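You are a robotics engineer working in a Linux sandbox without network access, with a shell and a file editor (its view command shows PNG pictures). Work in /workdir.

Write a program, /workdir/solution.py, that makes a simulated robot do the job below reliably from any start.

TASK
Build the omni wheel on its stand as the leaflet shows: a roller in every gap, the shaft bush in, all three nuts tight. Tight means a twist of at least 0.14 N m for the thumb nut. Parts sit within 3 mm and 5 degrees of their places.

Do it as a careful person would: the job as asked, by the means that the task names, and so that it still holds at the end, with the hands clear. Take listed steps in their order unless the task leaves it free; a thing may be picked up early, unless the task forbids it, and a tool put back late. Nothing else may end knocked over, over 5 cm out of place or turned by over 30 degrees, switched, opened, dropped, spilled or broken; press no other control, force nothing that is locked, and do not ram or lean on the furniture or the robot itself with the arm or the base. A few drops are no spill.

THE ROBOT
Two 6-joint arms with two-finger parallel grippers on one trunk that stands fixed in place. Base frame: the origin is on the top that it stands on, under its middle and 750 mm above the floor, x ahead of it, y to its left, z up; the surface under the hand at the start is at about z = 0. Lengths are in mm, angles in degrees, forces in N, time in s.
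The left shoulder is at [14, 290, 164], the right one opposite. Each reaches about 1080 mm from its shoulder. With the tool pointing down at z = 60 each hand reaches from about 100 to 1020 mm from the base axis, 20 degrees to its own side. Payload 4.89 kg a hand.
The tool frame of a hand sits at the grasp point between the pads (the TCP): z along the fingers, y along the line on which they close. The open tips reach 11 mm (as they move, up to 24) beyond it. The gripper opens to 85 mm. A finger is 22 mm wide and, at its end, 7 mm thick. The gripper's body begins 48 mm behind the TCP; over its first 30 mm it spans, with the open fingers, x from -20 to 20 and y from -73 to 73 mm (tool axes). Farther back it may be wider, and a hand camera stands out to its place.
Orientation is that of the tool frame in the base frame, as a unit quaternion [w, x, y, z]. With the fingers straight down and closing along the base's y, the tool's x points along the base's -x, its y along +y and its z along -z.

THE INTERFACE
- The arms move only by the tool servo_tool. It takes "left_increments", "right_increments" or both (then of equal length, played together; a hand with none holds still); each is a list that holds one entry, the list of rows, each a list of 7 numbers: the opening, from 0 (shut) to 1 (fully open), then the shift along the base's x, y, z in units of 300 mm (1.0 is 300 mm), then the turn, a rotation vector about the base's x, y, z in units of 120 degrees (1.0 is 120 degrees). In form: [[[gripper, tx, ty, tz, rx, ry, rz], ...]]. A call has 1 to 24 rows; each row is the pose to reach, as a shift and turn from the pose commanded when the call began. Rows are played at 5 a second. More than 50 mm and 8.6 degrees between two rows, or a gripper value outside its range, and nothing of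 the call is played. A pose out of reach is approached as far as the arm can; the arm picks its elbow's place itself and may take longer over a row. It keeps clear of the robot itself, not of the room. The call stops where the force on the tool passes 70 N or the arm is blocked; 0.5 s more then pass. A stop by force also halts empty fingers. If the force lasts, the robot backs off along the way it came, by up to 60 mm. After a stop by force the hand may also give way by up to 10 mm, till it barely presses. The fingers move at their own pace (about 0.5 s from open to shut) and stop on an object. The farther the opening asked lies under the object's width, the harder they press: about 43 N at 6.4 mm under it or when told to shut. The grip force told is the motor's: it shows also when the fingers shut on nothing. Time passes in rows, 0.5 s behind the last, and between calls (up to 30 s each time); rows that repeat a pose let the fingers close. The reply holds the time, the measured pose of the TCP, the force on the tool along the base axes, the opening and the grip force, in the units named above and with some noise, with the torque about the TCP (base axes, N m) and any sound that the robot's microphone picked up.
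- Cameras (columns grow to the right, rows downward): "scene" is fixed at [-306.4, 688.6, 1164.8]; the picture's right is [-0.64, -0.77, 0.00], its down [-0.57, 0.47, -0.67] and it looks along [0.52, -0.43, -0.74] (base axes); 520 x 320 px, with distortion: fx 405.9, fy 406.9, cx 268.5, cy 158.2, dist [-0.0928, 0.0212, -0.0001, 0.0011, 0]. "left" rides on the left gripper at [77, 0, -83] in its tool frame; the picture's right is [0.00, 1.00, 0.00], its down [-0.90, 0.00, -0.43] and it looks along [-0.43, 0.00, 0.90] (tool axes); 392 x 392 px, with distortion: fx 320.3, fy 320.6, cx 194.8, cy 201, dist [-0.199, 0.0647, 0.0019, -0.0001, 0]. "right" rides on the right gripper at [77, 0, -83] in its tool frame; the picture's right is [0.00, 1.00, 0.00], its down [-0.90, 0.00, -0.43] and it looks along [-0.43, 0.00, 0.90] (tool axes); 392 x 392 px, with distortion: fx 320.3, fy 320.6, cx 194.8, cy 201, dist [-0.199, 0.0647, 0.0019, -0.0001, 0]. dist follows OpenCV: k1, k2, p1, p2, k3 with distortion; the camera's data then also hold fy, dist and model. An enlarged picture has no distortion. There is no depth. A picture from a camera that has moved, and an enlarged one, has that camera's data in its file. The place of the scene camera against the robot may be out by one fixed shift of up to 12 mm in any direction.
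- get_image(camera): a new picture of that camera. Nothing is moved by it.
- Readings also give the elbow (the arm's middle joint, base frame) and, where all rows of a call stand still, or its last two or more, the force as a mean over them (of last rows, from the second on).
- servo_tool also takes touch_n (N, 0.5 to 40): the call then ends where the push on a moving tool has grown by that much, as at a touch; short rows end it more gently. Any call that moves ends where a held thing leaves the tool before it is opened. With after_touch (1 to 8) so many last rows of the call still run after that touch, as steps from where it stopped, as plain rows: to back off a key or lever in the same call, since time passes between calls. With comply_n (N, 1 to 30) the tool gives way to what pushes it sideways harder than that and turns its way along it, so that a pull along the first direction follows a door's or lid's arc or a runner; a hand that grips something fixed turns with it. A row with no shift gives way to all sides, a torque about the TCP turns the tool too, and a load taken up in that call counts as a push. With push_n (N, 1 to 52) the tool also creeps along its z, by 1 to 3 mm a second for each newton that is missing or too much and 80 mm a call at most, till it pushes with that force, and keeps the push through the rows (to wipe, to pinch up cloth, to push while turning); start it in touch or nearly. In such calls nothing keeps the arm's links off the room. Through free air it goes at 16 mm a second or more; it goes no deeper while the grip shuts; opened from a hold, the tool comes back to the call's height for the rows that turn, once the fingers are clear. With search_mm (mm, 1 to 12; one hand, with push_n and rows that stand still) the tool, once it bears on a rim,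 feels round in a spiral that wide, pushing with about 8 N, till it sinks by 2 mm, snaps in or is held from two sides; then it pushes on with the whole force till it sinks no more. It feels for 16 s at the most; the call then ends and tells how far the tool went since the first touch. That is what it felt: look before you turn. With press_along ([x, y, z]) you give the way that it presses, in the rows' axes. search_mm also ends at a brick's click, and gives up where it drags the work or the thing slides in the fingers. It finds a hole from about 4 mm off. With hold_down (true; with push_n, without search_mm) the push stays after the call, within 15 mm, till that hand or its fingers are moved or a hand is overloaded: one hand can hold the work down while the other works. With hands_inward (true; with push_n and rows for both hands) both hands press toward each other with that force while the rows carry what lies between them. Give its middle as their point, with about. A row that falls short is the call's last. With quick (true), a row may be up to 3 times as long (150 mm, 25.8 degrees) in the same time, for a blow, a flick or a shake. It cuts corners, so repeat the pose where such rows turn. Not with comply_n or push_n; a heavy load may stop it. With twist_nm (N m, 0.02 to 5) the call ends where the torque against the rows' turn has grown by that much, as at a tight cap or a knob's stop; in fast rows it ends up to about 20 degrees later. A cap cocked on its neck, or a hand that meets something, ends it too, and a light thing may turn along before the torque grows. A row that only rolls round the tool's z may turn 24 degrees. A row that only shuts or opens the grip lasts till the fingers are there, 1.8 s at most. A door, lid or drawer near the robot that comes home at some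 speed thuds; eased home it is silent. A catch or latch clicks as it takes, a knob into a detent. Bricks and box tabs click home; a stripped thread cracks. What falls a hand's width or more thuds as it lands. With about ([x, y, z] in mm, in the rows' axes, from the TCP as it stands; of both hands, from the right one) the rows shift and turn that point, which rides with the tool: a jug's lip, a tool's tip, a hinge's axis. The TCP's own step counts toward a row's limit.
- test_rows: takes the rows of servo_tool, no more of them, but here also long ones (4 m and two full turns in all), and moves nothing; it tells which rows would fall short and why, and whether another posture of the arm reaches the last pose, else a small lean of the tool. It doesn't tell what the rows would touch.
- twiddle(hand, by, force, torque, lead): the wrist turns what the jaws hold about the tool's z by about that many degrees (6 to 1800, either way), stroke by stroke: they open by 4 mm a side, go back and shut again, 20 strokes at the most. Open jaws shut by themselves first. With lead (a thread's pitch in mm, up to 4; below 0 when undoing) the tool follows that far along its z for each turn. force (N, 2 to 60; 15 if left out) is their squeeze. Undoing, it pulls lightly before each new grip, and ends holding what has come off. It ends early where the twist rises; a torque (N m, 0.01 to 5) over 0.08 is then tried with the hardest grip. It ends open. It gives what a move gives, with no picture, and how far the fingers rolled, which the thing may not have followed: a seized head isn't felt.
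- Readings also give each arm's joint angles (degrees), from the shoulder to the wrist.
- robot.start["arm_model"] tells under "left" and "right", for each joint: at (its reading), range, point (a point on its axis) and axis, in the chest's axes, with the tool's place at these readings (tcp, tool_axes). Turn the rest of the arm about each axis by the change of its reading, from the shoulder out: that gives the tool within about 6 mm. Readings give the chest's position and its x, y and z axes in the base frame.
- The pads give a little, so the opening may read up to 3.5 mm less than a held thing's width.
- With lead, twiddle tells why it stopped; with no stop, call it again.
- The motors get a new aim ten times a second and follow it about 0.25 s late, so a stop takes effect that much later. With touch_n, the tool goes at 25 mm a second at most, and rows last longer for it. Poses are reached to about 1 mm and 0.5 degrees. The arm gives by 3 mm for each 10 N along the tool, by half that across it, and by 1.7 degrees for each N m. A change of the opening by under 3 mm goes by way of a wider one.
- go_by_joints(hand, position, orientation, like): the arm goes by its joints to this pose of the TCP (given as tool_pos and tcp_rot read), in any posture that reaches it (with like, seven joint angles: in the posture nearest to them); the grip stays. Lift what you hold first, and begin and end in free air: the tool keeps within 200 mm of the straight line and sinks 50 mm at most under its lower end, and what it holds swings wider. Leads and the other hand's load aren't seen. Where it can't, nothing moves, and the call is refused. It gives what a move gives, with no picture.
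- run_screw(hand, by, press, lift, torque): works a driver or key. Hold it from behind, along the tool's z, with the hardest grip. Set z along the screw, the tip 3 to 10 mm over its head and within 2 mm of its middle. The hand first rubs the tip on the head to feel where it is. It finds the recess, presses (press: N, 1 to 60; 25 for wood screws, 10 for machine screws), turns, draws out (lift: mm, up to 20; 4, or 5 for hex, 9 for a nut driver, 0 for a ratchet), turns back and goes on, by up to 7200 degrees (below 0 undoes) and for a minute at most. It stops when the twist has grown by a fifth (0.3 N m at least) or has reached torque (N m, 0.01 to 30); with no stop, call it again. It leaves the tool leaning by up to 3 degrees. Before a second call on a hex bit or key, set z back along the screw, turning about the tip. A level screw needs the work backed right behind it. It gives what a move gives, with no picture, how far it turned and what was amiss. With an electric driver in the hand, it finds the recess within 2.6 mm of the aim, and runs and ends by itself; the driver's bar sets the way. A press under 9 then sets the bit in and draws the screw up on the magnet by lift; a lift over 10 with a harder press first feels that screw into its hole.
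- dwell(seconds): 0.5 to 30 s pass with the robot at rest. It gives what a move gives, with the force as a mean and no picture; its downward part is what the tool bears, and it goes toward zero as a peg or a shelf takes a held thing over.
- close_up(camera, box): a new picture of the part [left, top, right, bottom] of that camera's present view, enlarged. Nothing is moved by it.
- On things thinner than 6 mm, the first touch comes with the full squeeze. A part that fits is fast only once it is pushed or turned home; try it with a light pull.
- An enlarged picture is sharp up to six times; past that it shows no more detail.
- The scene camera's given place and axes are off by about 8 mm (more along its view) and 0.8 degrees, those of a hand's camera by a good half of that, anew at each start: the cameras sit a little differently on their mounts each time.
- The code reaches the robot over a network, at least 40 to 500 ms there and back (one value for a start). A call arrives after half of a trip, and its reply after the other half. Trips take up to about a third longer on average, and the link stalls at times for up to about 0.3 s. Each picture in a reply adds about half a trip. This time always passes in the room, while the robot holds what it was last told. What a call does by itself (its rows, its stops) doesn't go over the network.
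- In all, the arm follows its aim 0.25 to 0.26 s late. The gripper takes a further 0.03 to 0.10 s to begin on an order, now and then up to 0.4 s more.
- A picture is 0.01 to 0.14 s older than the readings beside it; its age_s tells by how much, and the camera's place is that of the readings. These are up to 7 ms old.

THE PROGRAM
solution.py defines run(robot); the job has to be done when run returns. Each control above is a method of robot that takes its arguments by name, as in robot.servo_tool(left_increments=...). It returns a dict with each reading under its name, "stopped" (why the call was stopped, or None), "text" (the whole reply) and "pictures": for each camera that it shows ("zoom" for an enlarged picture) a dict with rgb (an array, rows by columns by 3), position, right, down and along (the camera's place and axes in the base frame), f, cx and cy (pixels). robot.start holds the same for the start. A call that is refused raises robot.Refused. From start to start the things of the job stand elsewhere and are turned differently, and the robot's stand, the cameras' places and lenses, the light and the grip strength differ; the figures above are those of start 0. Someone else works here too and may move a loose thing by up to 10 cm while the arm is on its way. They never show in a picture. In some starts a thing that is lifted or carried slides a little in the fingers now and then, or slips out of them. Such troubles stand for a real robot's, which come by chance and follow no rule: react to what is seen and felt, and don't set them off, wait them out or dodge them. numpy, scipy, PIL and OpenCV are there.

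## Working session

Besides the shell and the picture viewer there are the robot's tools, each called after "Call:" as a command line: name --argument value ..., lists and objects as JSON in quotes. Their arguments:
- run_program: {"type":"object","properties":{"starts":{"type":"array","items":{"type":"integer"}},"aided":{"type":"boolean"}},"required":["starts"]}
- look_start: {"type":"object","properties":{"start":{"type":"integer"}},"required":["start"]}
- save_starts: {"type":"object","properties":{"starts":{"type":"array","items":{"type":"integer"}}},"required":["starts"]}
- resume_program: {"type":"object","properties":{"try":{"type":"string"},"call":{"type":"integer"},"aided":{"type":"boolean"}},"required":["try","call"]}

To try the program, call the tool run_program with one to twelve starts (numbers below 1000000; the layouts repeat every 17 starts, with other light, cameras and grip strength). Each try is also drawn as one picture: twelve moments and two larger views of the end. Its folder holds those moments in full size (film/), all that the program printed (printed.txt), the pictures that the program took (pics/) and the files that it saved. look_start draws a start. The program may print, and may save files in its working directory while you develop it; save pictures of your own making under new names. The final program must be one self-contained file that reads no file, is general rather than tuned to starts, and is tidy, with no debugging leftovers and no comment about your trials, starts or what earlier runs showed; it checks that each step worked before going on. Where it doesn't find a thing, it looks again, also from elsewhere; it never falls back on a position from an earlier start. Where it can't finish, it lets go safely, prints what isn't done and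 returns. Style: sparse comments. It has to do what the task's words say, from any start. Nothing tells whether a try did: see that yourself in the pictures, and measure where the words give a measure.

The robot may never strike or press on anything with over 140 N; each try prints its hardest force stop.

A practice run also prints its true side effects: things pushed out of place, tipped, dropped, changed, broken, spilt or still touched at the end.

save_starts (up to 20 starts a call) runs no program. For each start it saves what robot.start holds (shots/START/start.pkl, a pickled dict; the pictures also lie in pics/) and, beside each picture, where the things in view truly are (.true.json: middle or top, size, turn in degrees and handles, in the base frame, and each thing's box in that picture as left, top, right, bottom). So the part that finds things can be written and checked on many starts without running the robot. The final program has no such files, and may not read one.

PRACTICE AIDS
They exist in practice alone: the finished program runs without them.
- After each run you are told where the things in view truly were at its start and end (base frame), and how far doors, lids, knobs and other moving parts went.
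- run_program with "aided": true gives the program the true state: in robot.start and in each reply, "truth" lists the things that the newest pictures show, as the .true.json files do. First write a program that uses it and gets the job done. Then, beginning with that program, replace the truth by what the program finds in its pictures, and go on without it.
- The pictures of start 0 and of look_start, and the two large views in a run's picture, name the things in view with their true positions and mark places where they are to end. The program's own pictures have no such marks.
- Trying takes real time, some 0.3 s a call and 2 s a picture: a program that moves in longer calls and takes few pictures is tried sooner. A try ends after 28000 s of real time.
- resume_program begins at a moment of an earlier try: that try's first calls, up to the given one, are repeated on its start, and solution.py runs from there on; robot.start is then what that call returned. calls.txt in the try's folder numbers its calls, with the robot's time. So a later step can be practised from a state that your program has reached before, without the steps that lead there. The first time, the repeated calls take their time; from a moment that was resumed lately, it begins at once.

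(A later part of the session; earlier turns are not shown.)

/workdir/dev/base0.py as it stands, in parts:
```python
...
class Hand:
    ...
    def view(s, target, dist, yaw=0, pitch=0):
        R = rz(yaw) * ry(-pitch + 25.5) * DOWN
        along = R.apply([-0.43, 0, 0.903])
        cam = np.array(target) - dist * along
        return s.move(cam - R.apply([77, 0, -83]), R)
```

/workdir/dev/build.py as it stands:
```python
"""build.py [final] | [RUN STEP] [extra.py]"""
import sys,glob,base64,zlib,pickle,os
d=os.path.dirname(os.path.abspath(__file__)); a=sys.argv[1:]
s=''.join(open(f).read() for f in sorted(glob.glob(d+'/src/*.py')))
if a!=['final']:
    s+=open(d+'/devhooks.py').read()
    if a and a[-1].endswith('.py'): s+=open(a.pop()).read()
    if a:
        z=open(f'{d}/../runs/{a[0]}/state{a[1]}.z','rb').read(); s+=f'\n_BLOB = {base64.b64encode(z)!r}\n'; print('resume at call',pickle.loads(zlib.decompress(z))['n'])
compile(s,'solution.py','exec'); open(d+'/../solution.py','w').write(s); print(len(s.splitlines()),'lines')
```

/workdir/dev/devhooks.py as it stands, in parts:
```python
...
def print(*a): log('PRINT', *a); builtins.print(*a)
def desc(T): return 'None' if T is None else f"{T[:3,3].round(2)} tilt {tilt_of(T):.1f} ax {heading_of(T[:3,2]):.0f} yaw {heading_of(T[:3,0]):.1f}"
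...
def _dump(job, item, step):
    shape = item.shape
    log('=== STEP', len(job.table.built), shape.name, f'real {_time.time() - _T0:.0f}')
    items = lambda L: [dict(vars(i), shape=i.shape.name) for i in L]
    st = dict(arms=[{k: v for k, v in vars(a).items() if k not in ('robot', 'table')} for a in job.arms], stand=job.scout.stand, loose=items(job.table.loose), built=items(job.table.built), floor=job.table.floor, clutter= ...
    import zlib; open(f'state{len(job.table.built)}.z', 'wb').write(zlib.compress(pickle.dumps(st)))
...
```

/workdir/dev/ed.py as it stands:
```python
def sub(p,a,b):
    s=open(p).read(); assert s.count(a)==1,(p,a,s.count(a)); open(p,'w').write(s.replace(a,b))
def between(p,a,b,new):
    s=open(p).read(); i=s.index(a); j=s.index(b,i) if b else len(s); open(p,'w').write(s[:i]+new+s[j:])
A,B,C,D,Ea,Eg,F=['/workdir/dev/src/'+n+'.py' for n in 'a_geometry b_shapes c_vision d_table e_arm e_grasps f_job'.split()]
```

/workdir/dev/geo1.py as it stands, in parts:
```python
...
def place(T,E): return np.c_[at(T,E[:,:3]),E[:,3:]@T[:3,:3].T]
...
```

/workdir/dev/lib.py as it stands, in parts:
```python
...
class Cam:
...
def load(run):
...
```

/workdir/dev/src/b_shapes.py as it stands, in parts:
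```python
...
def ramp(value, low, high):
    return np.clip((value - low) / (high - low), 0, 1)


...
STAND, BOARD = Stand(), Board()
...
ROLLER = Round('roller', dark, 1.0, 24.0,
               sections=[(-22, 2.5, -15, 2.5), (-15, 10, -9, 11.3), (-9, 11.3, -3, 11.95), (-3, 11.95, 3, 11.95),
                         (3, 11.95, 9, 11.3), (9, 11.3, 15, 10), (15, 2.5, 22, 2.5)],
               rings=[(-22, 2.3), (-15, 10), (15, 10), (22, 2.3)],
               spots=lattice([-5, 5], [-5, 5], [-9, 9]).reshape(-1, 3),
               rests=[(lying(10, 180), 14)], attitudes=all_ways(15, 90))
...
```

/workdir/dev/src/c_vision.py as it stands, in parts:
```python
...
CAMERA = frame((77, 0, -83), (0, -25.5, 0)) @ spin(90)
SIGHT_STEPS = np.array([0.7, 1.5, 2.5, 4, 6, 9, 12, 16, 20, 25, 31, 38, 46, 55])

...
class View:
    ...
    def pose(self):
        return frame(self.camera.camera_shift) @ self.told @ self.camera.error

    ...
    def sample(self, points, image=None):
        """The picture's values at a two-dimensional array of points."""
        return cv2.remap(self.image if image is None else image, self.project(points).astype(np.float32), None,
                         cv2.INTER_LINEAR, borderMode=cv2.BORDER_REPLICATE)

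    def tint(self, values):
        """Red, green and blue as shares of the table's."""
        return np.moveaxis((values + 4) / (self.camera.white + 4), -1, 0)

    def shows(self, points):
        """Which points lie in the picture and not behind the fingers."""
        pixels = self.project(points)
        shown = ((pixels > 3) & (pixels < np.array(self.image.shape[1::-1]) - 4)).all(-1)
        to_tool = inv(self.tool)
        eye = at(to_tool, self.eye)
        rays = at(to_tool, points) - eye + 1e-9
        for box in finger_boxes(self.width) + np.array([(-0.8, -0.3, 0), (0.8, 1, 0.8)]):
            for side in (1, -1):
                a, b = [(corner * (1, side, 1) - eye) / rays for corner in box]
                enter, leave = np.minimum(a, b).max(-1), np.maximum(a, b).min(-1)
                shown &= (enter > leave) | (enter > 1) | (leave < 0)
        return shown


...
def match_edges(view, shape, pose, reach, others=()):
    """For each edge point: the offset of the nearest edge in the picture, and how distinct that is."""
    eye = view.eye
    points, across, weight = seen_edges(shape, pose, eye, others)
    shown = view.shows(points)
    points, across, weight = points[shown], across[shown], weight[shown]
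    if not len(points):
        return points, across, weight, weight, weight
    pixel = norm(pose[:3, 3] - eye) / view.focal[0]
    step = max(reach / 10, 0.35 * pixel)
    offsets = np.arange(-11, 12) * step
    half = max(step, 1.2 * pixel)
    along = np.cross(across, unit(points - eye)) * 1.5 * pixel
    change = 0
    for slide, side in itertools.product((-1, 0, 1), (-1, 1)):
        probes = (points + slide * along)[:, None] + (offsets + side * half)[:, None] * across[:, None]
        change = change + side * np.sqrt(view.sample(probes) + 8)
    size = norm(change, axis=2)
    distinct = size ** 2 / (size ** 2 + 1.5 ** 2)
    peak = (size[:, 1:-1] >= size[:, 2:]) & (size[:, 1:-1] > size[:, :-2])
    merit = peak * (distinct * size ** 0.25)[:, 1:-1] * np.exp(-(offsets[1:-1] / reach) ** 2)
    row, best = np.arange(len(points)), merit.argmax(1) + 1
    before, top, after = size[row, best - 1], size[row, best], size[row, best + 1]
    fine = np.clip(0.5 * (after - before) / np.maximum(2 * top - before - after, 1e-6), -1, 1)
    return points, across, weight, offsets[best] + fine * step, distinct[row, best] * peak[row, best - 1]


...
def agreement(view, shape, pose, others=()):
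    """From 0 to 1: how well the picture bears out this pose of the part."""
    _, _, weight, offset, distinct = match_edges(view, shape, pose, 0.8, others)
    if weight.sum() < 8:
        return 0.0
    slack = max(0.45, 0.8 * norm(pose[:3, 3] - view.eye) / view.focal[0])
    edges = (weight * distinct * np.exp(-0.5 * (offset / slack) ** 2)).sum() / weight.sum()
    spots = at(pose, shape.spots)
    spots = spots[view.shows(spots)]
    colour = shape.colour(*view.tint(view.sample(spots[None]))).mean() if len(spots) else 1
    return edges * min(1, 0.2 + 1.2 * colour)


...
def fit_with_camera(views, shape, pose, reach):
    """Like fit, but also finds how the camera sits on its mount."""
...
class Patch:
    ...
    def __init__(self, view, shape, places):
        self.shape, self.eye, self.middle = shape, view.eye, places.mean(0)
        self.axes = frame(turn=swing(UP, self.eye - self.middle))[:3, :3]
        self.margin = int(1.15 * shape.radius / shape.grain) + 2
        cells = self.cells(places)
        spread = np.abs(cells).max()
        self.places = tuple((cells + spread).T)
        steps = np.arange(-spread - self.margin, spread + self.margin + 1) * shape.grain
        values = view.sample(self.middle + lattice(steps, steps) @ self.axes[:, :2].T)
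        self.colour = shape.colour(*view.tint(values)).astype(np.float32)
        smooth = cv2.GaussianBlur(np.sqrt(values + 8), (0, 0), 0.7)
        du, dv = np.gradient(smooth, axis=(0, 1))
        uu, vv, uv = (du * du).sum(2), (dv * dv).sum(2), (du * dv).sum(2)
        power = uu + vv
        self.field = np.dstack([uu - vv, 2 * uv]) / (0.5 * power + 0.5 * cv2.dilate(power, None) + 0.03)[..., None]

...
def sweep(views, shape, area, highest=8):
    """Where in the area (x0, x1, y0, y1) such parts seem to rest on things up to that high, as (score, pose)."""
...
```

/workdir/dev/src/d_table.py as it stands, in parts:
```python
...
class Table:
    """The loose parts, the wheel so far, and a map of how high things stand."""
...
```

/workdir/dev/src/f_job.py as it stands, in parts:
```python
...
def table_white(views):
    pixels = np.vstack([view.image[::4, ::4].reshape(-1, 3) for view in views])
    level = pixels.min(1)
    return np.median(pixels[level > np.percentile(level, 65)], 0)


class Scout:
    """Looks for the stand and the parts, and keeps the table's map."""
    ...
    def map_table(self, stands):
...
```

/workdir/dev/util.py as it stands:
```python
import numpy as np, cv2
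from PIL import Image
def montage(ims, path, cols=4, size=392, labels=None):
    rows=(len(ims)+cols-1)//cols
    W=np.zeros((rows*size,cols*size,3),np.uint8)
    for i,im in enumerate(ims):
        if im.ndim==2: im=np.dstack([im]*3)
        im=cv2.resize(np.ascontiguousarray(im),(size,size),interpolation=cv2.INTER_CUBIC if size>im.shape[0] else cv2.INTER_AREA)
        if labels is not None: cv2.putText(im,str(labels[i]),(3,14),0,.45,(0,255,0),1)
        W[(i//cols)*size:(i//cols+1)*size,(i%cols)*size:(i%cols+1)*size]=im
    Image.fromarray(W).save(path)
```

View /tmp/s.png

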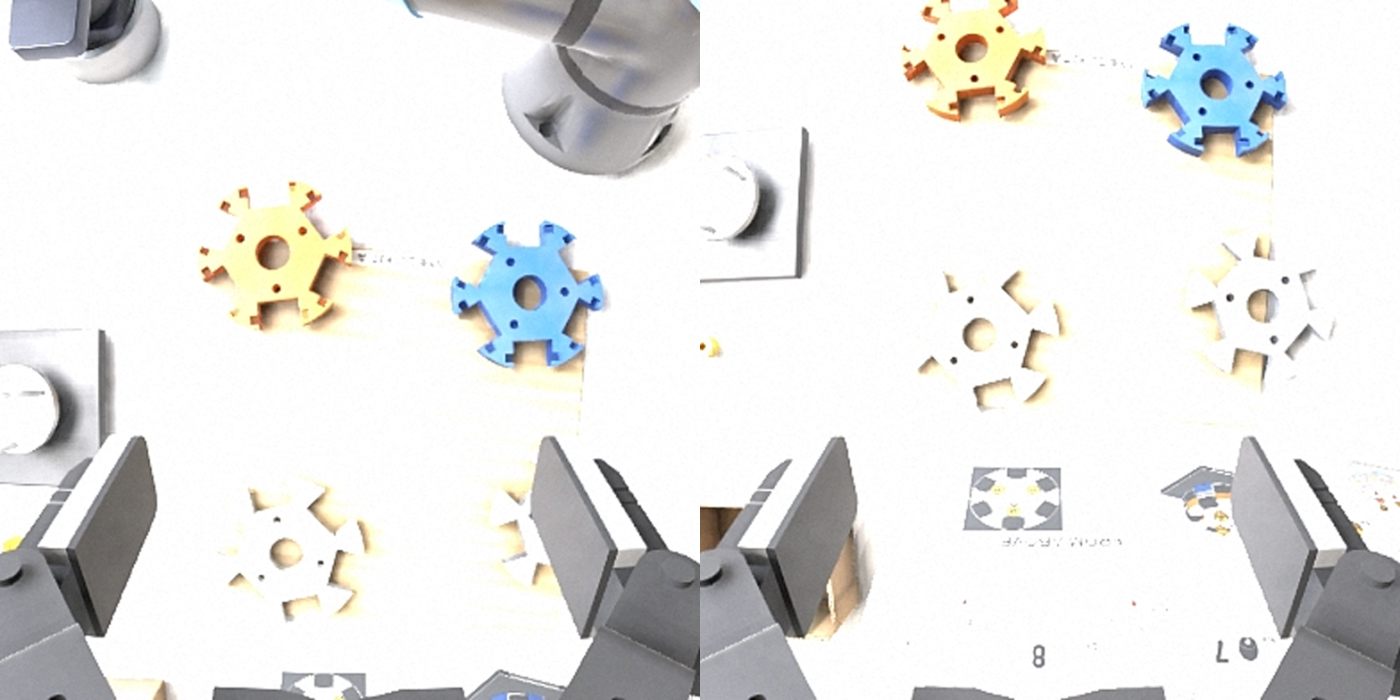

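```bash
cd /workdir/dev; python3 - <<'E'
from ed import *
sub(C,'''    def shows(self, points):''','''    def suits(self, shape, values):
        """How well the values suit the part's colour; a washed-out camera rules nothing out."""
        return np.maximum(shape.colour(*self.tint(values)), self.camera.white.min() > CLIPPED)

    def shows(self, points):''')
sub(C,"shape.colour(*view.tint(view.sample(spots[None]))).mean()","view.suits(shape, view.sample(spots[None])).mean()")
sub(C,"shape.colour(*view.tint(values)).astype(np.float32)","view.suits(shape, values).astype(np.float32)")
sub(C,"SIGHT_STEPS = ","CLIPPED = 240\nSIGHT_STEPS = ")
sub(C,'''    pixel = norm(pose[:3, 3] - eye) / view.focal[0]
''','''    weight = weight * np.where(view.sample(points[None])[0].min(1) > CLIPPED, 0.25, 1)
    pixel = norm(pose[:3, 3] - eye) / view.focal[0]
''')
E
sed -i "s/if k not in ('robot', 'table')/if k not in ('robot', 'table', 'other')/" devhooks.py
cat > t24.py <<'E'
from lib import *
V=load('026_start69'); K=sorted(V)
O=[V[k] for k in K[:12]]
for h in ('left','right'):
    vs=[v for v in O if v.r['hand']==h]; c=Cam(); c.white=table_white(vs)
    for v in V.values():
        if v.r['hand']==h: v.camera=c
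g=sweep(O,STAND,(150,550,-200,200))[:1]
views=[V[k] for k in K[12:18]]
stand,_=fit_with_camera(views,STAND,g[0][1],20); stand,score=fit_with_camera(views,STAND,stand,2); print(desc(stand),score)
t=Table(); s=Scout([],t); s.views=O; t0=time.time(); s.map_table([stand]); print(time.time()-t0)
for i in t.loose:
    if i.shape is not ROLLER: print(i.shape.name,i.pose is not None and desc(i.pose))
print([i.place.round().tolist() for i in t.loose if i.shape is ROLLER])
cv2.imwrite('/tmp/s.png',cv2.applyColorMap(np.clip(np.sqrt(t.padded)*16,0,255).astype('u1'),cv2.COLORMAP_JET))
E
python3 t24.py
```

```text
[329.88 -49.93  33.9 ] tilt 0.2 ax -68 yaw -0.6 0.8256958394874674
80.80041933059692
blue carrier [419.25 386.62  17.78] tilt 1.7 ax 35 yaw 16.9
orange carrier [442.18 165.33  15.93] tilt 1.7 ax -70 yaw 73.1
white cover [208.76 157.9   23.11] tilt 2.4 ax -151 yaw 5.7
grey cover [238.33 355.2   20.4 ] tilt 2.0 ax -122 yaw 91.8
nut [ 306.91 -519.41    4.44] tilt 4.8 ax -141 yaw -0.1
nut [449.2  -66.83  13.35] tilt 0.2 ax 35 yaw 0.1
nut [ 230.13 -153.16   11.46] tilt 2.7 ax -23 yaw 0.0
bush [ 526.4  -482.42   29.05] tilt 179.8 ax 132 yaw -0.2
[[450.0, -456.0, 21.0], [364.0, -456.0, 22.0], [364.0, -196.0, 20.0], [449.0, -301.0, 23.0], [451.0, -403.0, 20.0], [451.0, -195.0, 22.0], [449.0, -353.0, 23.0], [369.0, -270.0, 21.0], [365.0, -244.0, 13.0], [115.0, -366.0, 24.0], [365.0, -350.0, 15.0], [451.0, -258.0, 22.0]]
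```

View /tmp/s.png

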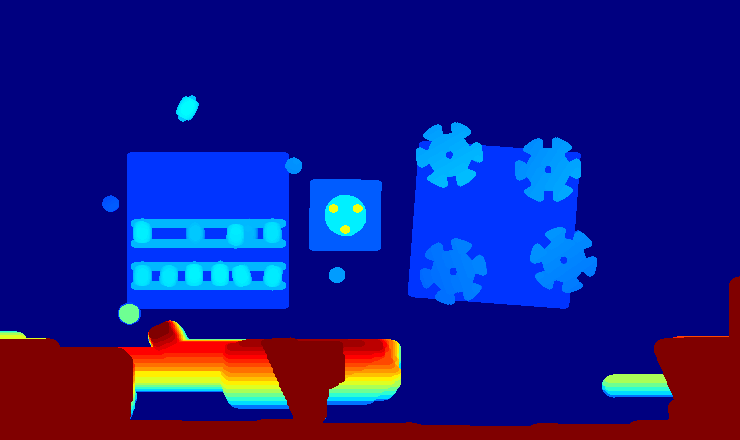

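```bash
cd /workdir/dev; python3 - <<'E'
from ed import *
between(C,'    def suits(self','    def shows(self','')
sub(C,"view.suits(shape, view.sample(spots[None])).mean()","shape.colour(*view.tint(view.sample(spots[None]))).mean()")
sub(C,"view.suits(shape, values).astype(np.float32)","shape.colour(*view.tint(values)).astype(np.float32)")
sub(C,'''        """Red, green and blue as shares of the table's."""
''','''        """Red, green and blue as shares of the table's, which in a washed-out picture is brighter than it shows."""
        if self.camera.white.min() > CLIPPED:
            values = values * (0.45 + 0.2 * ramp(values, 215, 255))
''')
E
python3 t24.py; python3 build.py
```

```text
[329.88 -49.93  33.9 ] tilt 0.2 ax -68 yaw -0.6 0.8256958394874674
69.89842867851257
blue carrier [237.59 354.81  22.44] tilt 0.7 ax 151 yaw 92.2
orange carrier [207.01 163.    17.97] tilt 1.0 ax -121 yaw 6.6
white cover [442.54 164.94  16.91] tilt 3.8 ax 74 yaw 74.8
grey cover [419.36 386.67  17.69] tilt 1.5 ax 6 yaw 16.8
nut [ 306.91 -519.41    4.44] tilt 4.8 ax -141 yaw -0.1
nut [449.2  -66.83  13.35] tilt 0.2 ax 35 yaw 0.1
nut [ 230.13 -153.16   11.46] tilt 2.7 ax -23 yaw 0.0
bush [ 526.4  -482.42   29.05] tilt 179.8 ax 132 yaw -0.2
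[[450.0, -456.0, 21.0], [364.0, -456.0, 22.0], [364.0, -196.0, 20.0], [449.0, -301.0, 23.0], [451.0, -403.0, 20.0], [451.0, -195.0, 22.0], [449.0, -353.0, 23.0], [369.0, -270.0, 21.0], [365.0, -244.0, 13.0], [115.0, -366.0, 24.0], [365.0, -350.0, 15.0], [451.0, -258.0, 22.0]]
1756 lines
```

Call:
run_program --starts '[62,63,68,69,70,71,75,76,77,78,79,80]'

```text
start 62: the program ran to its end; ended at 1284 s after 917 calls; force stops 0; side effects: none; picture: runs/031_start62/film.png
truly, at the start (base frame, mm): roller carrier middle [278.0, 364.0, 16.0], turned -2.0 degrees; rubber roller middle [436.0, -218.0, 22.0], turned -88.0 degrees; rubber roller middle [437.0, -270.0, 22.0], turned -88.0 degrees; rubber roller middle [439.0, -322.0, 22.0], turned -88.0 degrees; rubber roller middle [440.0, -374.0, 22.0], turned -88.0 degrees; rubber roller middle [442.0, -426.0, 22.0], turned -88.0 degrees; rubber roller middle [444.0, -478.0, 22.0], turned -88.0 degrees; carrier cover middle [444.0, 299.0, 13.0], turned -100.0 degrees; roller carrier middle [208.0, 219.0, 16.0], turned 101.0 degrees; rubber roller middle [351.0, -221.0, 22.0], turned -88.0 degrees; rubber roller middle [352.0, -272.0, 22.0], turned -88.0 degrees; rubber roller middle [354.0, -324.0, 22.0], turned -88.0 degrees; rubber roller middle [355.0, -376.0, 22.0], turned -88.0 degrees; rubber roller middle [357.0, -428.0, 22.0], turned -88.0 degrees; rubber roller middle [359.0, -480.0, 22.0], turned -88.0 degrees; carrier cover middle [439.0, 143.0, 13.0], turned -60.0 degrees
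truly, at the end (base frame, mm): roller carrier middle [330.0, -50.0, 42.0], turned -89.0 degrees; rubber roller middle [287.0, -76.0, 47.0], turned -149.0 degrees; rubber roller middle [355.0, -94.0, 72.0], turned -60.0 degrees; rubber roller middle [304.0, -8.0, 72.0], turned 120.0 degrees; rubber roller middle [330.0, -101.0, 47.0], turned 91.0 degrees; rubber roller middle [280.0, -50.0, 73.0], turned 0.0 degrees; rubber roller middle [379.0, -51.0, 72.0], turned 0.0 degrees; carrier cover middle [329.0, -51.0, 55.0], turned -90.0 degrees; roller carrier middle [329.0, -51.0, 68.0], turned 30.0 degrees; rubber roller middle [304.0, -94.0, 73.0], turned -120.0 degrees; rubber roller middle [354.0, -7.0, 72.0], turned 60.0 degrees; carrier cover middle [329.0, -51.0, 81.0], turned -90.0 degrees; shaft bush middle [329.0, -50.0, 67.0], turned -178.0 degrees; thumb nut middle [316.0, -26.0, 93.0], turned 153.0 degrees; thumb nut middle [358.0, -50.0, 93.0], turned 175.0 degrees; thumb nut middle [316.0, -75.0, 93.0], turned -75.0 degrees
roller: it slipped out; trying again
The wheel is built.

start 63: the program ran to its end; ended at 1564 s after 926 calls; force stops 0; side effects: none; picture: runs/031_start63/film.png
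truly, at the start (base frame, mm): roller carrier middle [281.0, 408.0, 16.0], turned 95.0 degrees; rubber roller middle [450.0, -150.0, 22.0], turned -90.0 degrees; rubber roller middle [450.0, -202.0, 22.0], turned -90.0 degrees; rubber roller middle [450.0, -254.0, 22.0], turned -90.0 degrees; rubber roller middle [450.0, -306.0, 22.0], turned -90.0 degrees; rubber roller middle [450.0, -358.0, 22.0], turned -90.0 degrees; rubber roller middle [450.0, -410.0, 22.0], turned -90.0 degrees; carrier cover middle [444.0, 342.0, 13.0], turned -100.0 degrees; roller carrier middle [231.0, 219.0, 16.0], turned 52.0 degrees; rubber roller middle [365.0, -150.0, 22.0], turned -90.0 degrees; rubber roller middle [365.0, -202.0, 22.0], turned -90.0 degrees; rubber roller middle [365.0, -254.0, 22.0], turned -90.0 degrees; rubber roller middle [365.0, -306.0, 22.0], turned -90.0 degrees; rubber roller middle [365.0, -358.0, 22.0], turned -90.0 degrees; rubber roller middle [365.0, -410.0, 22.0], turned -90.0 degrees; carrier cover middle [439.0, 186.0, 13.0], turned -60.0 degrees
truly, at the end (base frame, mm): roller carrier middle [329.0, -1.0, 42.0], turned 31.0 degrees; rubber roller middle [287.0, -26.0, 47.0], turned -149.0 degrees; rubber roller middle [379.0, -1.0, 72.0], turned 0.0 degrees; rubber roller middle [304.0, 42.0, 72.0], turned 120.0 degrees; carrier cover middle [329.0, -1.0, 55.0], turned -89.0 degrees; roller carrier middle [329.0, -1.0, 68.0], turned 30.0 degrees; rubber roller middle [304.0, -44.0, 73.0], turned -120.0 degrees; rubber roller middle [355.0, -44.0, 73.0], turned -60.0 degrees; rubber roller middle [279.0, -1.0, 72.0], turned 0.0 degrees; rubber roller middle [354.0, 42.0, 72.0], turned 60.0 degrees; rubber roller middle [331.0, -50.0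, 47.0], turned 91.0 degrees; carrier cover middle [329.0, -1.0, 81.0], turned -90.0 degrees; shaft bush middle [330.0, -1.0, 67.0], turned -29.0 degrees; thumb nut middle [315.0, 23.0, 93.0], turned -179.0 degrees; thumb nut middle [315.0, -25.0, 93.0], turned 13.0 degrees; thumb nut middle [357.0, -1.0, 93.0], turned -119.0 degrees
blue carrier: it slipped out; trying again
nut: it slipped out; trying again
nut: row 1 steps farther than a row can; nothing moved; trying again
The wheel is built.

start 68: the program ran to its end; ended at 1276 s after 906 calls; force stops 0; side effects: none; picture: runs/031_start68/film.png
truly, at the start (base frame, mm): roller carrier middle [199.0, 302.0, 16.0], turned 50.0 degrees; rubber roller middle [400.0, -150.0, 22.0], turned -90.0 degrees; rubber roller middle [400.0, -202.0, 22.0], turned -90.0 degrees; rubber roller middle [400.0, -254.0, 22.0], turned -90.0 degrees; rubber roller middle [400.0, -306.0, 22.0], turned -90.0 degrees; rubber roller middle [400.0, -358.0, 22.0], turned -90.0 degrees; rubber roller middle [400.0, -410.0, 22.0], turned -90.0 degrees; carrier cover middle [400.0, 349.0, 13.0], turned -79.0 degrees; roller carrier middle [402.0, 169.0, 16.0], turned 166.0 degrees; rubber roller middle [315.0, -150.0, 22.0], turned -90.0 degrees; rubber roller middle [315.0, -202.0, 22.0], turned -90.0 degrees; rubber roller middle [315.0, -254.0, 22.0], turned -90.0 degrees; rubber roller middle [315.0, -306.0, 22.0], turned -90.0 degrees; rubber roller middle [315.0, -358.0, 22.0], turned -90.0 degrees; rubber roller middle [315.0, -410.0, 22.0], turned -90.0 degrees; carrier cover middle [439.0, -19.0, 5.0], turned -90.0 degrees
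truly, at the end (base frame, mm): roller carrier middle [279.0, 0.0, 42.0], turned 30.0 degrees; rubber roller middle [279.0, -50.0, 47.0], turned -90.0 degrees; rubber roller middle [329.0, 1.0, 72.0], turned 180.0 degrees; rubber roller middle [229.0, 0.0, 72.0], turned -180.0 degrees; rubber roller middle [254.0, 43.0, 72.0], turned 120.0 degrees; rubber roller middle [304.0, -43.0, 72.0], turned 120.0 degrees; carrier cover middle [279.0, 0.0, 55.0], turned -90.0 degrees; roller carrier middle [279.0, 0.0, 68.0], turned 150.0 degrees; rubber roller middle [236.0, 25.0, 47.0], turned 150.0 degrees; rubber roller middle [236.0, -25.0, 47.0], turned -149.0 degrees; rubber roller middle [254.0, -43.0, 72.0], turned 60.0 degrees; rubber roller middle [304.0, 43.0, 72.0], turned 60.0 degrees; rubber roller middle [279.0, 49.0, 47.0], turned 90.0 degrees; carrier cover middle [279.0, 0.0, 81.0], turned -90.0 degrees; shaft bush middle [279.0, 0.0, 67.0], turned 62.0 degrees; thumb nut middle [308.0, 0.0, 93.0], turned 58.0 degrees
blue carrier: it has been moved; trying again
The wheel is built.

start 69: the program ran to its end; ended at 844 s after 468 calls; force stops 0; side effects: none; picture: runs/031_start69/film.png
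truly, at the start (base frame, mm): roller carrier middle [239.0, 355.0, 16.0], turned 2.0 degrees; rubber roller middle [450.0, -200.0, 22.0], turned -90.0 degrees; rubber roller middle [450.0, -252.0, 22.0], turned -90.0 degrees; rubber roller middle [450.0, -304.0, 22.0], turned -90.0 degrees; rubber roller middle [450.0, -356.0, 22.0], turned -90.0 degrees; rubber roller middle [450.0, -408.0, 22.0], turned -90.0 degrees; rubber roller middle [450.0, -460.0, 22.0], turned -90.0 degrees; carrier cover middle [420.0, 387.0, 13.0], turned -73.0 degrees; roller carrier middle [209.0, 157.0, 16.0], turned -84.0 degrees; rubber roller middle [365.0, -200.0, 22.0], turned -90.0 degrees; rubber roller middle [365.0, -252.0, 22.0], turned -90.0 degrees; rubber roller middle [365.0, -304.0, 22.0], turned -90.0 degrees; rubber roller middle [365.0, -356.0, 22.0], turned -90.0 degrees; rubber roller middle [365.0, -408.0, 22.0], turned -90.0 degrees; rubber roller middle [365.0, -460.0, 22.0], turned -90.0 degrees; carrier cover middle [443.0, 166.0, 13.0], turned -16.0 degrees
truly, at the end (base frame, mm): roller carrier middle [330.0, -50.0, 42.0], turned 30.0 degrees; rubber roller middle [373.0, -25.0, 47.0], turned -150.0 degrees; rubber roller middle [450.0, -251.0, 22.0], turned -90.0 degrees; rubber roller middle [450.0, -303.0, 22.0], turned -90.0 degrees; rubber roller middle [450.0, -355.0, 22.0], turned -90.0 degrees; rubber roller middle [286.0, -74.0, 47.0], turned 30.0 degrees; rubber roller middle [330.0, -99.0, 47.0], turned 90.0 degrees; carrier cover middle [330.0, -51.0, 55.0], turned -90.0 degrees; roller carrier middle [209.0, 157.0, 16.0], turned -84.0 degrees; rubber roller middle [286.0, -25.0, 47.0], turned 150.0 degrees; rubber roller middle [365.0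, -251.0, 22.0], turned -90.0 degrees; rubber roller middle [365.0, -303.0, 22.0], turned -90.0 degrees; rubber roller middle [373.0, -76.0, 47.0], turned -30.0 degrees; rubber roller middle [365.0, -407.0, 22.0], turned -90.0 degrees; rubber roller middle [330.0, 0.0, 47.0], turned 90.0 degrees; carrier cover middle [443.0, 166.0, 13.0], turned -16.0 degrees
Not finished: no orange carrier was found. Still to do: orange carrier, roller, roller, roller, roller, roller, roller, white cover, bush, nut, nut, nut.

start 70: the program ran to its end; ended at 1573 s after 885 calls; force stops 0; side effects: none; picture: runs/031_start70/film.png
truly, at the start (base frame, mm): roller carrier middle [278.0, 414.0, 16.0], turned -74.0 degrees; rubber roller middle [450.0, -100.0, 22.0], turned -90.0 degrees; rubber roller middle [450.0, -152.0, 22.0], turned -90.0 degrees; rubber roller middle [450.0, -204.0, 22.0], turned -90.0 degrees; rubber roller middle [450.0, -256.0, 22.0], turned -90.0 degrees; rubber roller middle [450.0, -308.0, 22.0], turned -90.0 degrees; rubber roller middle [450.0, -360.0, 22.0], turned -90.0 degrees; carrier cover middle [430.0, 425.0, 13.0], turned -94.0 degrees; roller carrier middle [243.0, 249.0, 16.0], turned 25.0 degrees; rubber roller middle [365.0, -152.0, 22.0], turned -90.0 degrees; rubber roller middle [365.0, -204.0, 22.0], turned -90.0 degrees; rubber roller middle [365.0, -256.0, 22.0], turned -90.0 degrees; rubber roller middle [365.0, -308.0, 22.0], turned -90.0 degrees; rubber roller middle [365.0, -360.0, 22.0], turned -90.0 degrees; carrier cover middle [436.0, 248.0, 13.0], turned -73.0 degrees; shaft bush middle [442.0, -437.0, 31.0], turned -60.0 degrees
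truly, at the end (base frame, mm): roller carrier middle [330.0, 49.0, 42.0], turned -90.0 degrees; rubber roller middle [286.0, 24.0, 47.0], turned -150.0 degrees; rubber roller middle [280.0, 49.0, 73.0], turned 179.0 degrees; rubber roller middle [305.0, 6.0, 73.0], turned 59.0 degrees; rubber roller middle [355.0, 92.0, 73.0], turned 59.0 degrees; carrier cover middle [330.0, 49.0, 55.0], turned 149.0 degrees; roller carrier middle [330.0, 49.0, 68.0], turned 30.0 degrees; rubber roller middle [330.0, -1.0, 47.0], turned -90.0 degrees; rubber roller middle [355.0, 5.0, 73.0], turned 119.0 degrees; rubber roller middle [306.0, 93.0, 73.0], turned 119.0 degrees; carrier cover middle [330.0, 49.0, 81.0], turned -91.0 degrees; shaft bush middle [330.0, 49.0, 67.0], turned 1.0 degrees; thumb nut middle [316.0, 74.0, 93.0], turned 121.0 degrees; thumb nut middle [358.0, 50.0, 93.0], turned 134.0 degrees; thumb nut middle [316.0, 26.0, 93.0], turned 137.0 degrees; drink bottle cap middle [631.0, -414.0, 228.0], turned -65.0 degrees
The wheel is built.

start 71: the program ran to its end; ended at 1315 s after 887 calls; force stops 0; side effects: none; picture: runs/031_start71/film.png
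truly, at the start (base frame, mm): roller carrier middle [232.0, 397.0, 16.0], turned -131.0 degrees; rubber roller middle [432.0, -206.0, 22.0], turned -88.0 degrees; rubber roller middle [435.0, -258.0, 22.0], turned -88.0 degrees; rubber roller middle [437.0, -310.0, 22.0], turned -88.0 degrees; rubber roller middle [439.0, -361.0, 22.0], turned -88.0 degrees; rubber roller middle [441.0, -413.0, 22.0], turned -88.0 degrees; rubber roller middle [444.0, -465.0, 22.0], turned -88.0 degrees; carrier cover middle [416.0, 418.0, 11.0], turned 178.0 degrees; roller carrier middle [247.0, 240.0, 16.0], turned 2.0 degrees; rubber roller middle [347.0, -209.0, 22.0], turned -88.0 degrees; rubber roller middle [350.0, -261.0, 22.0], turned -88.0 degrees; rubber roller middle [352.0, -313.0, 22.0], turned -88.0 degrees; rubber roller middle [354.0, -365.0, 22.0], turned -88.0 degrees; rubber roller middle [356.0, -417.0, 22.0], turned -88.0 degrees; rubber roller middle [359.0, -469.0, 22.0], turned -88.0 degrees; carrier cover middle [442.0, 166.0, 13.0], turned -57.0 degrees
truly, at the end (base frame, mm): roller carrier middle [329.0, -50.0, 42.0], turned -90.0 degrees; rubber roller middle [286.0, -76.0, 47.0], turned 30.0 degrees; rubber roller middle [305.0, -7.0, 72.0], turned 120.0 degrees; carrier cover middle [330.0, -50.0, 55.0], turned 150.0 degrees; roller carrier middle [330.0, -51.0, 68.0], turned 30.0 degrees; rubber roller middle [279.0, -51.0, 73.0], turned -179.0 degrees; rubber roller middle [304.0, -94.0, 73.0], turned -120.0 degrees; rubber roller middle [379.0, -51.0, 72.0], turned 0.0 degrees; rubber roller middle [355.0, -8.0, 72.0], turned 60.0 degrees; rubber roller middle [355.0, -94.0, 72.0], turned 120.0 degrees; rubber roller middle [330.0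, -101.0, 47.0], turned 90.0 degrees; carrier cover middle [330.0, -51.0, 81.0], turned -90.0 degrees; shaft bush middle [330.0, -50.0, 67.0], turned -16.0 degrees; thumb nut middle [316.0, -26.0, 93.0], turned -164.0 degrees; thumb nut middle [358.0, -50.0, 93.0], turned 29.0 degrees; thumb nut middle [316.0, -74.0, 93.0], turned 38.0 degrees
grey cover: it slipped out; trying again
orange carrier: it slipped out; trying again
The wheel is built.

start 75: the program ran to its end; ended at 1519 s after 907 calls; force stops 0; side effects: none; picture: runs/031_start75/film.png
truly, at the start (base frame, mm): roller carrier middle [228.0, 440.0, 16.0], turned 129.0 degrees; rubber roller middle [451.0, -92.0, 22.0], turned -91.0 degrees; rubber roller middle [450.0, -144.0, 22.0], turned -91.0 degrees; rubber roller middle [449.0, -196.0, 22.0], turned -91.0 degrees; rubber roller middle [447.0, -248.0, 22.0], turned -91.0 degrees; rubber roller middle [446.0, -300.0, 22.0], turned -91.0 degrees; rubber roller middle [445.0, -352.0, 22.0], turned -91.0 degrees; carrier cover middle [410.0, 492.0, 13.0], turned 174.0 degrees; roller carrier middle [237.0, 206.0, 16.0], turned -5.0 degrees; rubber roller middle [366.0, -90.0, 22.0], turned -91.0 degrees; rubber roller middle [365.0, -142.0, 22.0], turned -91.0 degrees; rubber roller middle [364.0, -194.0, 22.0], turned -91.0 degrees; rubber roller middle [362.0, -246.0, 22.0], turned -91.0 degrees; rubber roller middle [361.0, -298.0, 22.0], turned -91.0 degrees; rubber roller middle [360.0, -350.0, 22.0], turned -91.0 degrees; carrier cover middle [417.0, 272.0, 13.0], turned -55.0 degrees
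truly, at the end (base frame, mm): roller carrier middle [330.0, 50.0, 42.0], turned 150.0 degrees; rubber roller middle [331.0, -1.0, 47.0], turned -91.0 degrees; rubber roller middle [280.0, 49.0, 73.0], turned 180.0 degrees; rubber roller middle [305.0, 93.0, 73.0], turned -60.0 degrees; rubber roller middle [287.0, 74.0, 47.0], turned 150.0 degrees; rubber roller middle [287.0, 24.0, 47.0], turned 30.0 degrees; carrier cover middle [330.0, 50.0, 55.0], turned 150.0 degrees; roller carrier middle [330.0, 50.0, 68.0], turned 30.0 degrees; rubber roller middle [355.0, 7.0, 73.0], turned -60.0 degrees; rubber roller middle [354.0, 93.0, 73.0], turned -120.0 degrees; rubber roller middle [305.0, 7.0, 73.0], turned 60.0 degrees; rubber roller middle [331.0, 99.0, 47.0], turned 90.0 degrees; carrier cover middle [330.0, 50.0, 81.0], turned -90.0 degrees; shaft bush middle [330.0, 50.0, 67.0], turned 53.0 degrees; thumb nut middle [316.0, 74.0, 93.0], turned 74.0 degrees; thumb nut middle [316.0, 25.0, 93.0], turned 16.0 degrees
The wheel is built.

start 76: the program ran to its end; ended at 1294 s after 899 calls; force stops 0; side effects: none; picture: runs/031_start76/film.png
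truly, at the start (base frame, mm): roller carrier middle [263.0, 440.0, 16.0], turned -163.0 degrees; rubber roller middle [444.0, -107.0, 22.0], turned -91.0 degrees; rubber roller middle [444.0, -159.0, 22.0], turned -91.0 degrees; rubber roller middle [443.0, -211.0, 22.0], turned -91.0 degrees; rubber roller middle [442.0, -263.0, 22.0], turned -91.0 degrees; rubber roller middle [442.0, -315.0, 22.0], turned -91.0 degrees; rubber roller middle [441.0, -367.0, 22.0], turned -91.0 degrees; carrier cover middle [416.0, 424.0, 13.0], turned -93.0 degrees; roller carrier middle [256.0, 249.0, 16.0], turned 11.0 degrees; rubber roller middle [359.0, -106.0, 22.0], turned -91.0 degrees; rubber roller middle [359.0, -158.0, 22.0], turned -91.0 degrees; rubber roller middle [358.0, -210.0, 22.0], turned -91.0 degrees; rubber roller middle [357.0, -262.0, 22.0], turned -91.0 degrees; rubber roller middle [357.0, -314.0, 22.0], turned -91.0 degrees; rubber roller middle [356.0, -366.0, 22.0], turned -91.0 degrees; carrier cover middle [425.0, 248.0, 13.0], turned 76.0 degrees
truly, at the end (base frame, mm): roller carrier middle [329.0, 49.0, 42.0], turned 149.0 degrees; rubber roller middle [378.0, 49.0, 73.0], turned 180.0 degrees; rubber roller middle [329.0, -1.0, 47.0], turned -91.0 degrees; rubber roller middle [286.0, 24.0, 47.0], turned 29.0 degrees; carrier cover middle [329.0, 50.0, 55.0], turned 149.0 degrees; roller carrier middle [329.0, 50.0, 68.0], turned 30.0 degrees; rubber roller middle [304.0, 93.0, 73.0], turned -61.0 degrees; rubber roller middle [354.0, 92.0, 73.0], turned -120.0 degrees; rubber roller middle [279.0, 50.0, 73.0], turned 180.0 degrees; rubber roller middle [354.0, 6.0, 73.0], turned -61.0 degrees; rubber roller middle [303.0, 6.0, 73.0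], turned 59.0 degrees; carrier cover middle [329.0, 50.0, 81.0], turned 30.0 degrees; shaft bush middle [329.0, 50.0, 67.0], turned 138.0 degrees; thumb nut middle [315.0, 26.0, 93.0], turned 65.0 degrees; thumb nut middle [358.0, 50.0, 93.0], turned 10.0 degrees; thumb nut middle [316.0, 74.0, 93.0], turned -56.0 degrees
The wheel is built.

start 77: the program ran to its end; ended at 1202 s after 872 calls; force stops 0; side effects: none; picture: runs/031_start77/film.png
truly, at the start (base frame, mm): roller carrier middle [242.0, 329.0, 16.0], turned 92.0 degrees; rubber roller middle [450.0, -200.0, 22.0], turned -90.0 degrees; rubber roller middle [450.0, -252.0, 22.0], turned -90.0 degrees; rubber roller middle [450.0, -304.0, 22.0], turned -90.0 degrees; rubber roller middle [450.0, -356.0, 22.0], turned -90.0 degrees; rubber roller middle [450.0, -408.0, 22.0], turned -90.0 degrees; rubber roller middle [450.0, -460.0, 22.0], turned -90.0 degrees; carrier cover middle [448.0, 340.0, 13.0], turned 12.0 degrees; roller carrier middle [225.0, 121.0, 16.0], turned 169.0 degrees; rubber roller middle [365.0, -200.0, 22.0], turned -90.0 degrees; rubber roller middle [365.0, -252.0, 22.0], turned -90.0 degrees; rubber roller middle [365.0, -304.0, 22.0], turned -90.0 degrees; rubber roller middle [365.0, -356.0, 22.0], turned -90.0 degrees; rubber roller middle [365.0, -408.0, 22.0], turned -90.0 degrees; rubber roller middle [365.0, -460.0, 22.0], turned -90.0 degrees; carrier cover middle [459.0, 153.0, 13.0], turned -100.0 degrees
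truly, at the end (base frame, mm): roller carrier middle [330.0, -51.0, 42.0], turned 30.0 degrees; rubber roller middle [330.0, -1.0, 47.0], turned -90.0 degrees; rubber roller middle [279.0, -50.0, 72.0], turned 180.0 degrees; rubber roller middle [304.0, -7.0, 72.0], turned 120.0 degrees; rubber roller middle [330.0, -101.0, 47.0], turned 90.0 degrees; rubber roller middle [355.0, -7.0, 72.0], turned 60.0 degrees; carrier cover middle [330.0, -50.0, 55.0], turned -90.0 degrees; roller carrier middle [329.0, -50.0, 68.0], turned 150.0 degrees; rubber roller middle [305.0, -94.0, 72.0], turned -120.0 degrees; rubber roller middle [354.0, -93.0, 73.0], turned -60.0 degrees; rubber roller middle [286.0, -75.0, 47.0], turned 30.0 degrees; carrier cover middle [329.0, -50.0, 81.0], turned -90.0 degrees; shaft bush middle [330.0, -51.0, 67.0], turned -172.0 degrees; thumb nut middle [316.0, -74.0, 93.0], turned -148.0 degrees; thumb nut middle [316.0, -26.0, 93.0], turned 40.0 degrees; thumb nut middle [358.0, -50.0, 93.0], turned 13.0 degrees
The wheel is built.

start 78: the program ran to its end; ended at 1186 s after 850 calls; force stops 0; side effects: none; picture: runs/031_start78/film.png
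truly, at the start (base frame, mm): roller carrier middle [258.0, 372.0, 16.0], turned 133.0 degrees; rubber roller middle [450.0, -200.0, 22.0], turned -90.0 degrees; rubber roller middle [450.0, -252.0, 22.0], turned -90.0 degrees; rubber roller middle [450.0, -304.0, 22.0], turned -90.0 degrees; rubber roller middle [450.0, -356.0, 22.0], turned -90.0 degrees; rubber roller middle [450.0, -408.0, 22.0], turned -90.0 degrees; rubber roller middle [450.0, -460.0, 22.0], turned -90.0 degrees; carrier cover middle [426.0, 365.0, 13.0], turned 103.0 degrees; roller carrier middle [236.0, 174.0, 16.0], turned 16.0 degrees; rubber roller middle [365.0, -200.0, 22.0], turned -90.0 degrees; rubber roller middle [365.0, -252.0, 22.0], turned -90.0 degrees; rubber roller middle [365.0, -304.0, 22.0], turned -90.0 degrees; rubber roller middle [365.0, -356.0, 22.0], turned -90.0 degrees; rubber roller middle [365.0, -408.0, 22.0], turned -90.0 degrees; rubber roller middle [365.0, -460.0, 22.0], turned -90.0 degrees; carrier cover middle [434.0, 200.0, 13.0], turned -92.0 degrees
truly, at the end (base frame, mm): roller carrier middle [329.0, -50.0, 42.0], turned 150.0 degrees; rubber roller middle [329.0, -101.0, 47.0], turned -90.0 degrees; rubber roller middle [305.0, -94.0, 72.0], turned -120.0 degrees; rubber roller middle [355.0, -8.0, 72.0], turned 60.0 degrees; carrier cover middle [329.0, -50.0, 55.0], turned 30.0 degrees; roller carrier middle [329.0, -50.0, 68.0], turned 30.0 degrees; rubber roller middle [286.0, -76.0, 47.0], turned -150.0 degrees; rubber roller middle [354.0, -93.0, 72.0], turned -60.0 degrees; carrier cover middle [330.0, -51.0, 81.0], turned -90.0 degrees; shaft bush middle [329.0, -50.0, 67.0], turned 58.0 degrees; thumb nut middle [316.0, -74.0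, 93.0], turned 50.0 degrees; drink bottle cap middle [631.0, -514.0, 228.0], turned -65.0 degrees; wheel parts board middle [360.0, -330.0, 12.0], turned -90.0 degrees; drink bottle middle [631.0, -514.0, 118.0], turned -65.0 degrees; wheel leaflet middle [635.0, 320.0, 133.0], turned -90.0 degrees; wheel parts board middle [352.0, 233.0, 4.0], turned -82.0 degrees
The wheel is built.

start 79: the program ran to its end; ended at 1250 s after 892 calls; force stops 0; side effects: none; picture: runs/031_start79/film.png
truly, at the start (base frame, mm): roller carrier middle [278.0, 364.0, 16.0], turned -2.0 degrees; rubber roller middle [436.0, -218.0, 22.0], turned -88.0 degrees; rubber roller middle [437.0, -270.0, 22.0], turned -88.0 degrees; rubber roller middle [439.0, -322.0, 22.0], turned -88.0 degrees; rubber roller middle [440.0, -374.0, 22.0], turned -88.0 degrees; rubber roller middle [442.0, -426.0, 22.0], turned -88.0 degrees; rubber roller middle [444.0, -478.0, 22.0], turned -88.0 degrees; carrier cover middle [444.0, 299.0, 13.0], turned -100.0 degrees; roller carrier middle [208.0, 219.0, 16.0], turned 101.0 degrees; rubber roller middle [351.0, -221.0, 22.0], turned -88.0 degrees; rubber roller middle [352.0, -272.0, 22.0], turned -88.0 degrees; rubber roller middle [354.0, -324.0, 22.0], turned -88.0 degrees; rubber roller middle [355.0, -376.0, 22.0], turned -88.0 degrees; rubber roller middle [357.0, -428.0, 22.0], turned -88.0 degrees; rubber roller middle [359.0, -480.0, 22.0], turned -88.0 degrees; carrier cover middle [439.0, 143.0, 13.0], turned -60.0 degrees
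truly, at the end (base frame, mm): roller carrier middle [329.0, -50.0, 42.0], turned -90.0 degrees; rubber roller middle [329.0, -1.0, 47.0], turned -90.0 degrees; rubber roller middle [286.0, -75.0, 47.0], turned -151.0 degrees; rubber roller middle [305.0, -7.0, 73.0], turned 119.0 degrees; rubber roller middle [304.0, -94.0, 73.0], turned 60.0 degrees; rubber roller middle [280.0, -50.0, 73.0], turned 0.0 degrees; rubber roller middle [355.0, -8.0, 72.0], turned 59.0 degrees; carrier cover middle [329.0, -51.0, 55.0], turned -90.0 degrees; roller carrier middle [329.0, -51.0, 68.0], turned 29.0 degrees; rubber roller middle [329.0, -100.0, 47.0], turned -89.0 degrees; rubber roller middle [286.0, -25.0, 47.0], turned -30.0 degrees; rubber roller middle [354.0, -94.0, 73.0], turned 119.0 degrees; carrier cover middle [329.0, -51.0, 81.0], turned -91.0 degrees; shaft bush middle [329.0, -51.0, 67.0], turned 176.0 degrees; thumb nut middle [316.0, -26.0, 93.0], turned -170.0 degrees; thumb nut middle [316.0, -75.0, 93.0], turned -35.0 degrees
The wheel is built.

start 80: the program ran to its end; ended at 1235 s after 863 calls; force stops 0; side effects: none; picture: runs/031_start80/film.png
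truly, at the start (base frame, mm): roller carrier middle [281.0, 408.0, 16.0], turned 95.0 degrees; rubber roller middle [450.0, -150.0, 22.0], turned -90.0 degrees; rubber roller middle [450.0, -202.0, 22.0], turned -90.0 degrees; rubber roller middle [450.0, -254.0, 22.0], turned -90.0 degrees; rubber roller middle [450.0, -306.0, 22.0], turned -90.0 degrees; rubber roller middle [450.0, -358.0, 22.0], turned -90.0 degrees; rubber roller middle [450.0, -410.0, 22.0], turned -90.0 degrees; carrier cover middle [444.0, 342.0, 13.0], turned -100.0 degrees; roller carrier middle [231.0, 219.0, 16.0], turned 52.0 degrees; rubber roller middle [365.0, -150.0, 22.0], turned -90.0 degrees; rubber roller middle [365.0, -202.0, 22.0], turned -90.0 degrees; rubber roller middle [365.0, -254.0, 22.0], turned -90.0 degrees; rubber roller middle [365.0, -306.0, 22.0], turned -90.0 degrees; rubber roller middle [365.0, -358.0, 22.0], turned -90.0 degrees; rubber roller middle [365.0, -410.0, 22.0], turned -90.0 degrees; carrier cover middle [439.0, 186.0, 13.0], turned -60.0 degrees
truly, at the end (base frame, mm): roller carrier middle [329.0, 0.0, 42.0], turned 30.0 degrees; rubber roller middle [305.0, 43.0, 72.0], turned -60.0 degrees; rubber roller middle [354.0, 43.0, 72.0], turned -120.0 degrees; rubber roller middle [354.0, -44.0, 72.0], turned 120.0 degrees; rubber roller middle [329.0, -50.0, 47.0], turned 90.0 degrees; carrier cover middle [329.0, 0.0, 55.0], turned -90.0 degrees; roller carrier middle [329.0, 0.0, 68.0], turned 30.0 degrees; rubber roller middle [379.0, -1.0, 72.0], turned 180.0 degrees; rubber roller middle [304.0, -43.0, 72.0], turned -120.0 degrees; rubber roller middle [286.0, -25.0, 47.0], turned -150.0 degrees; rubber roller middle [279.0, 0.0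, 72.0], turned 0.0 degrees; carrier cover middle [329.0, 0.0, 81.0], turned -90.0 degrees; shaft bush middle [329.0, 0.0, 67.0], turned -17.0 degrees; thumb nut middle [315.0, -24.0, 93.0], turned -143.0 degrees; thumb nut middle [316.0, 24.0, 93.0], turned -7.0 degrees; thumb nut middle [358.0, 0.0, 93.0], turned 43.0 degrees
The wheel is built.
```

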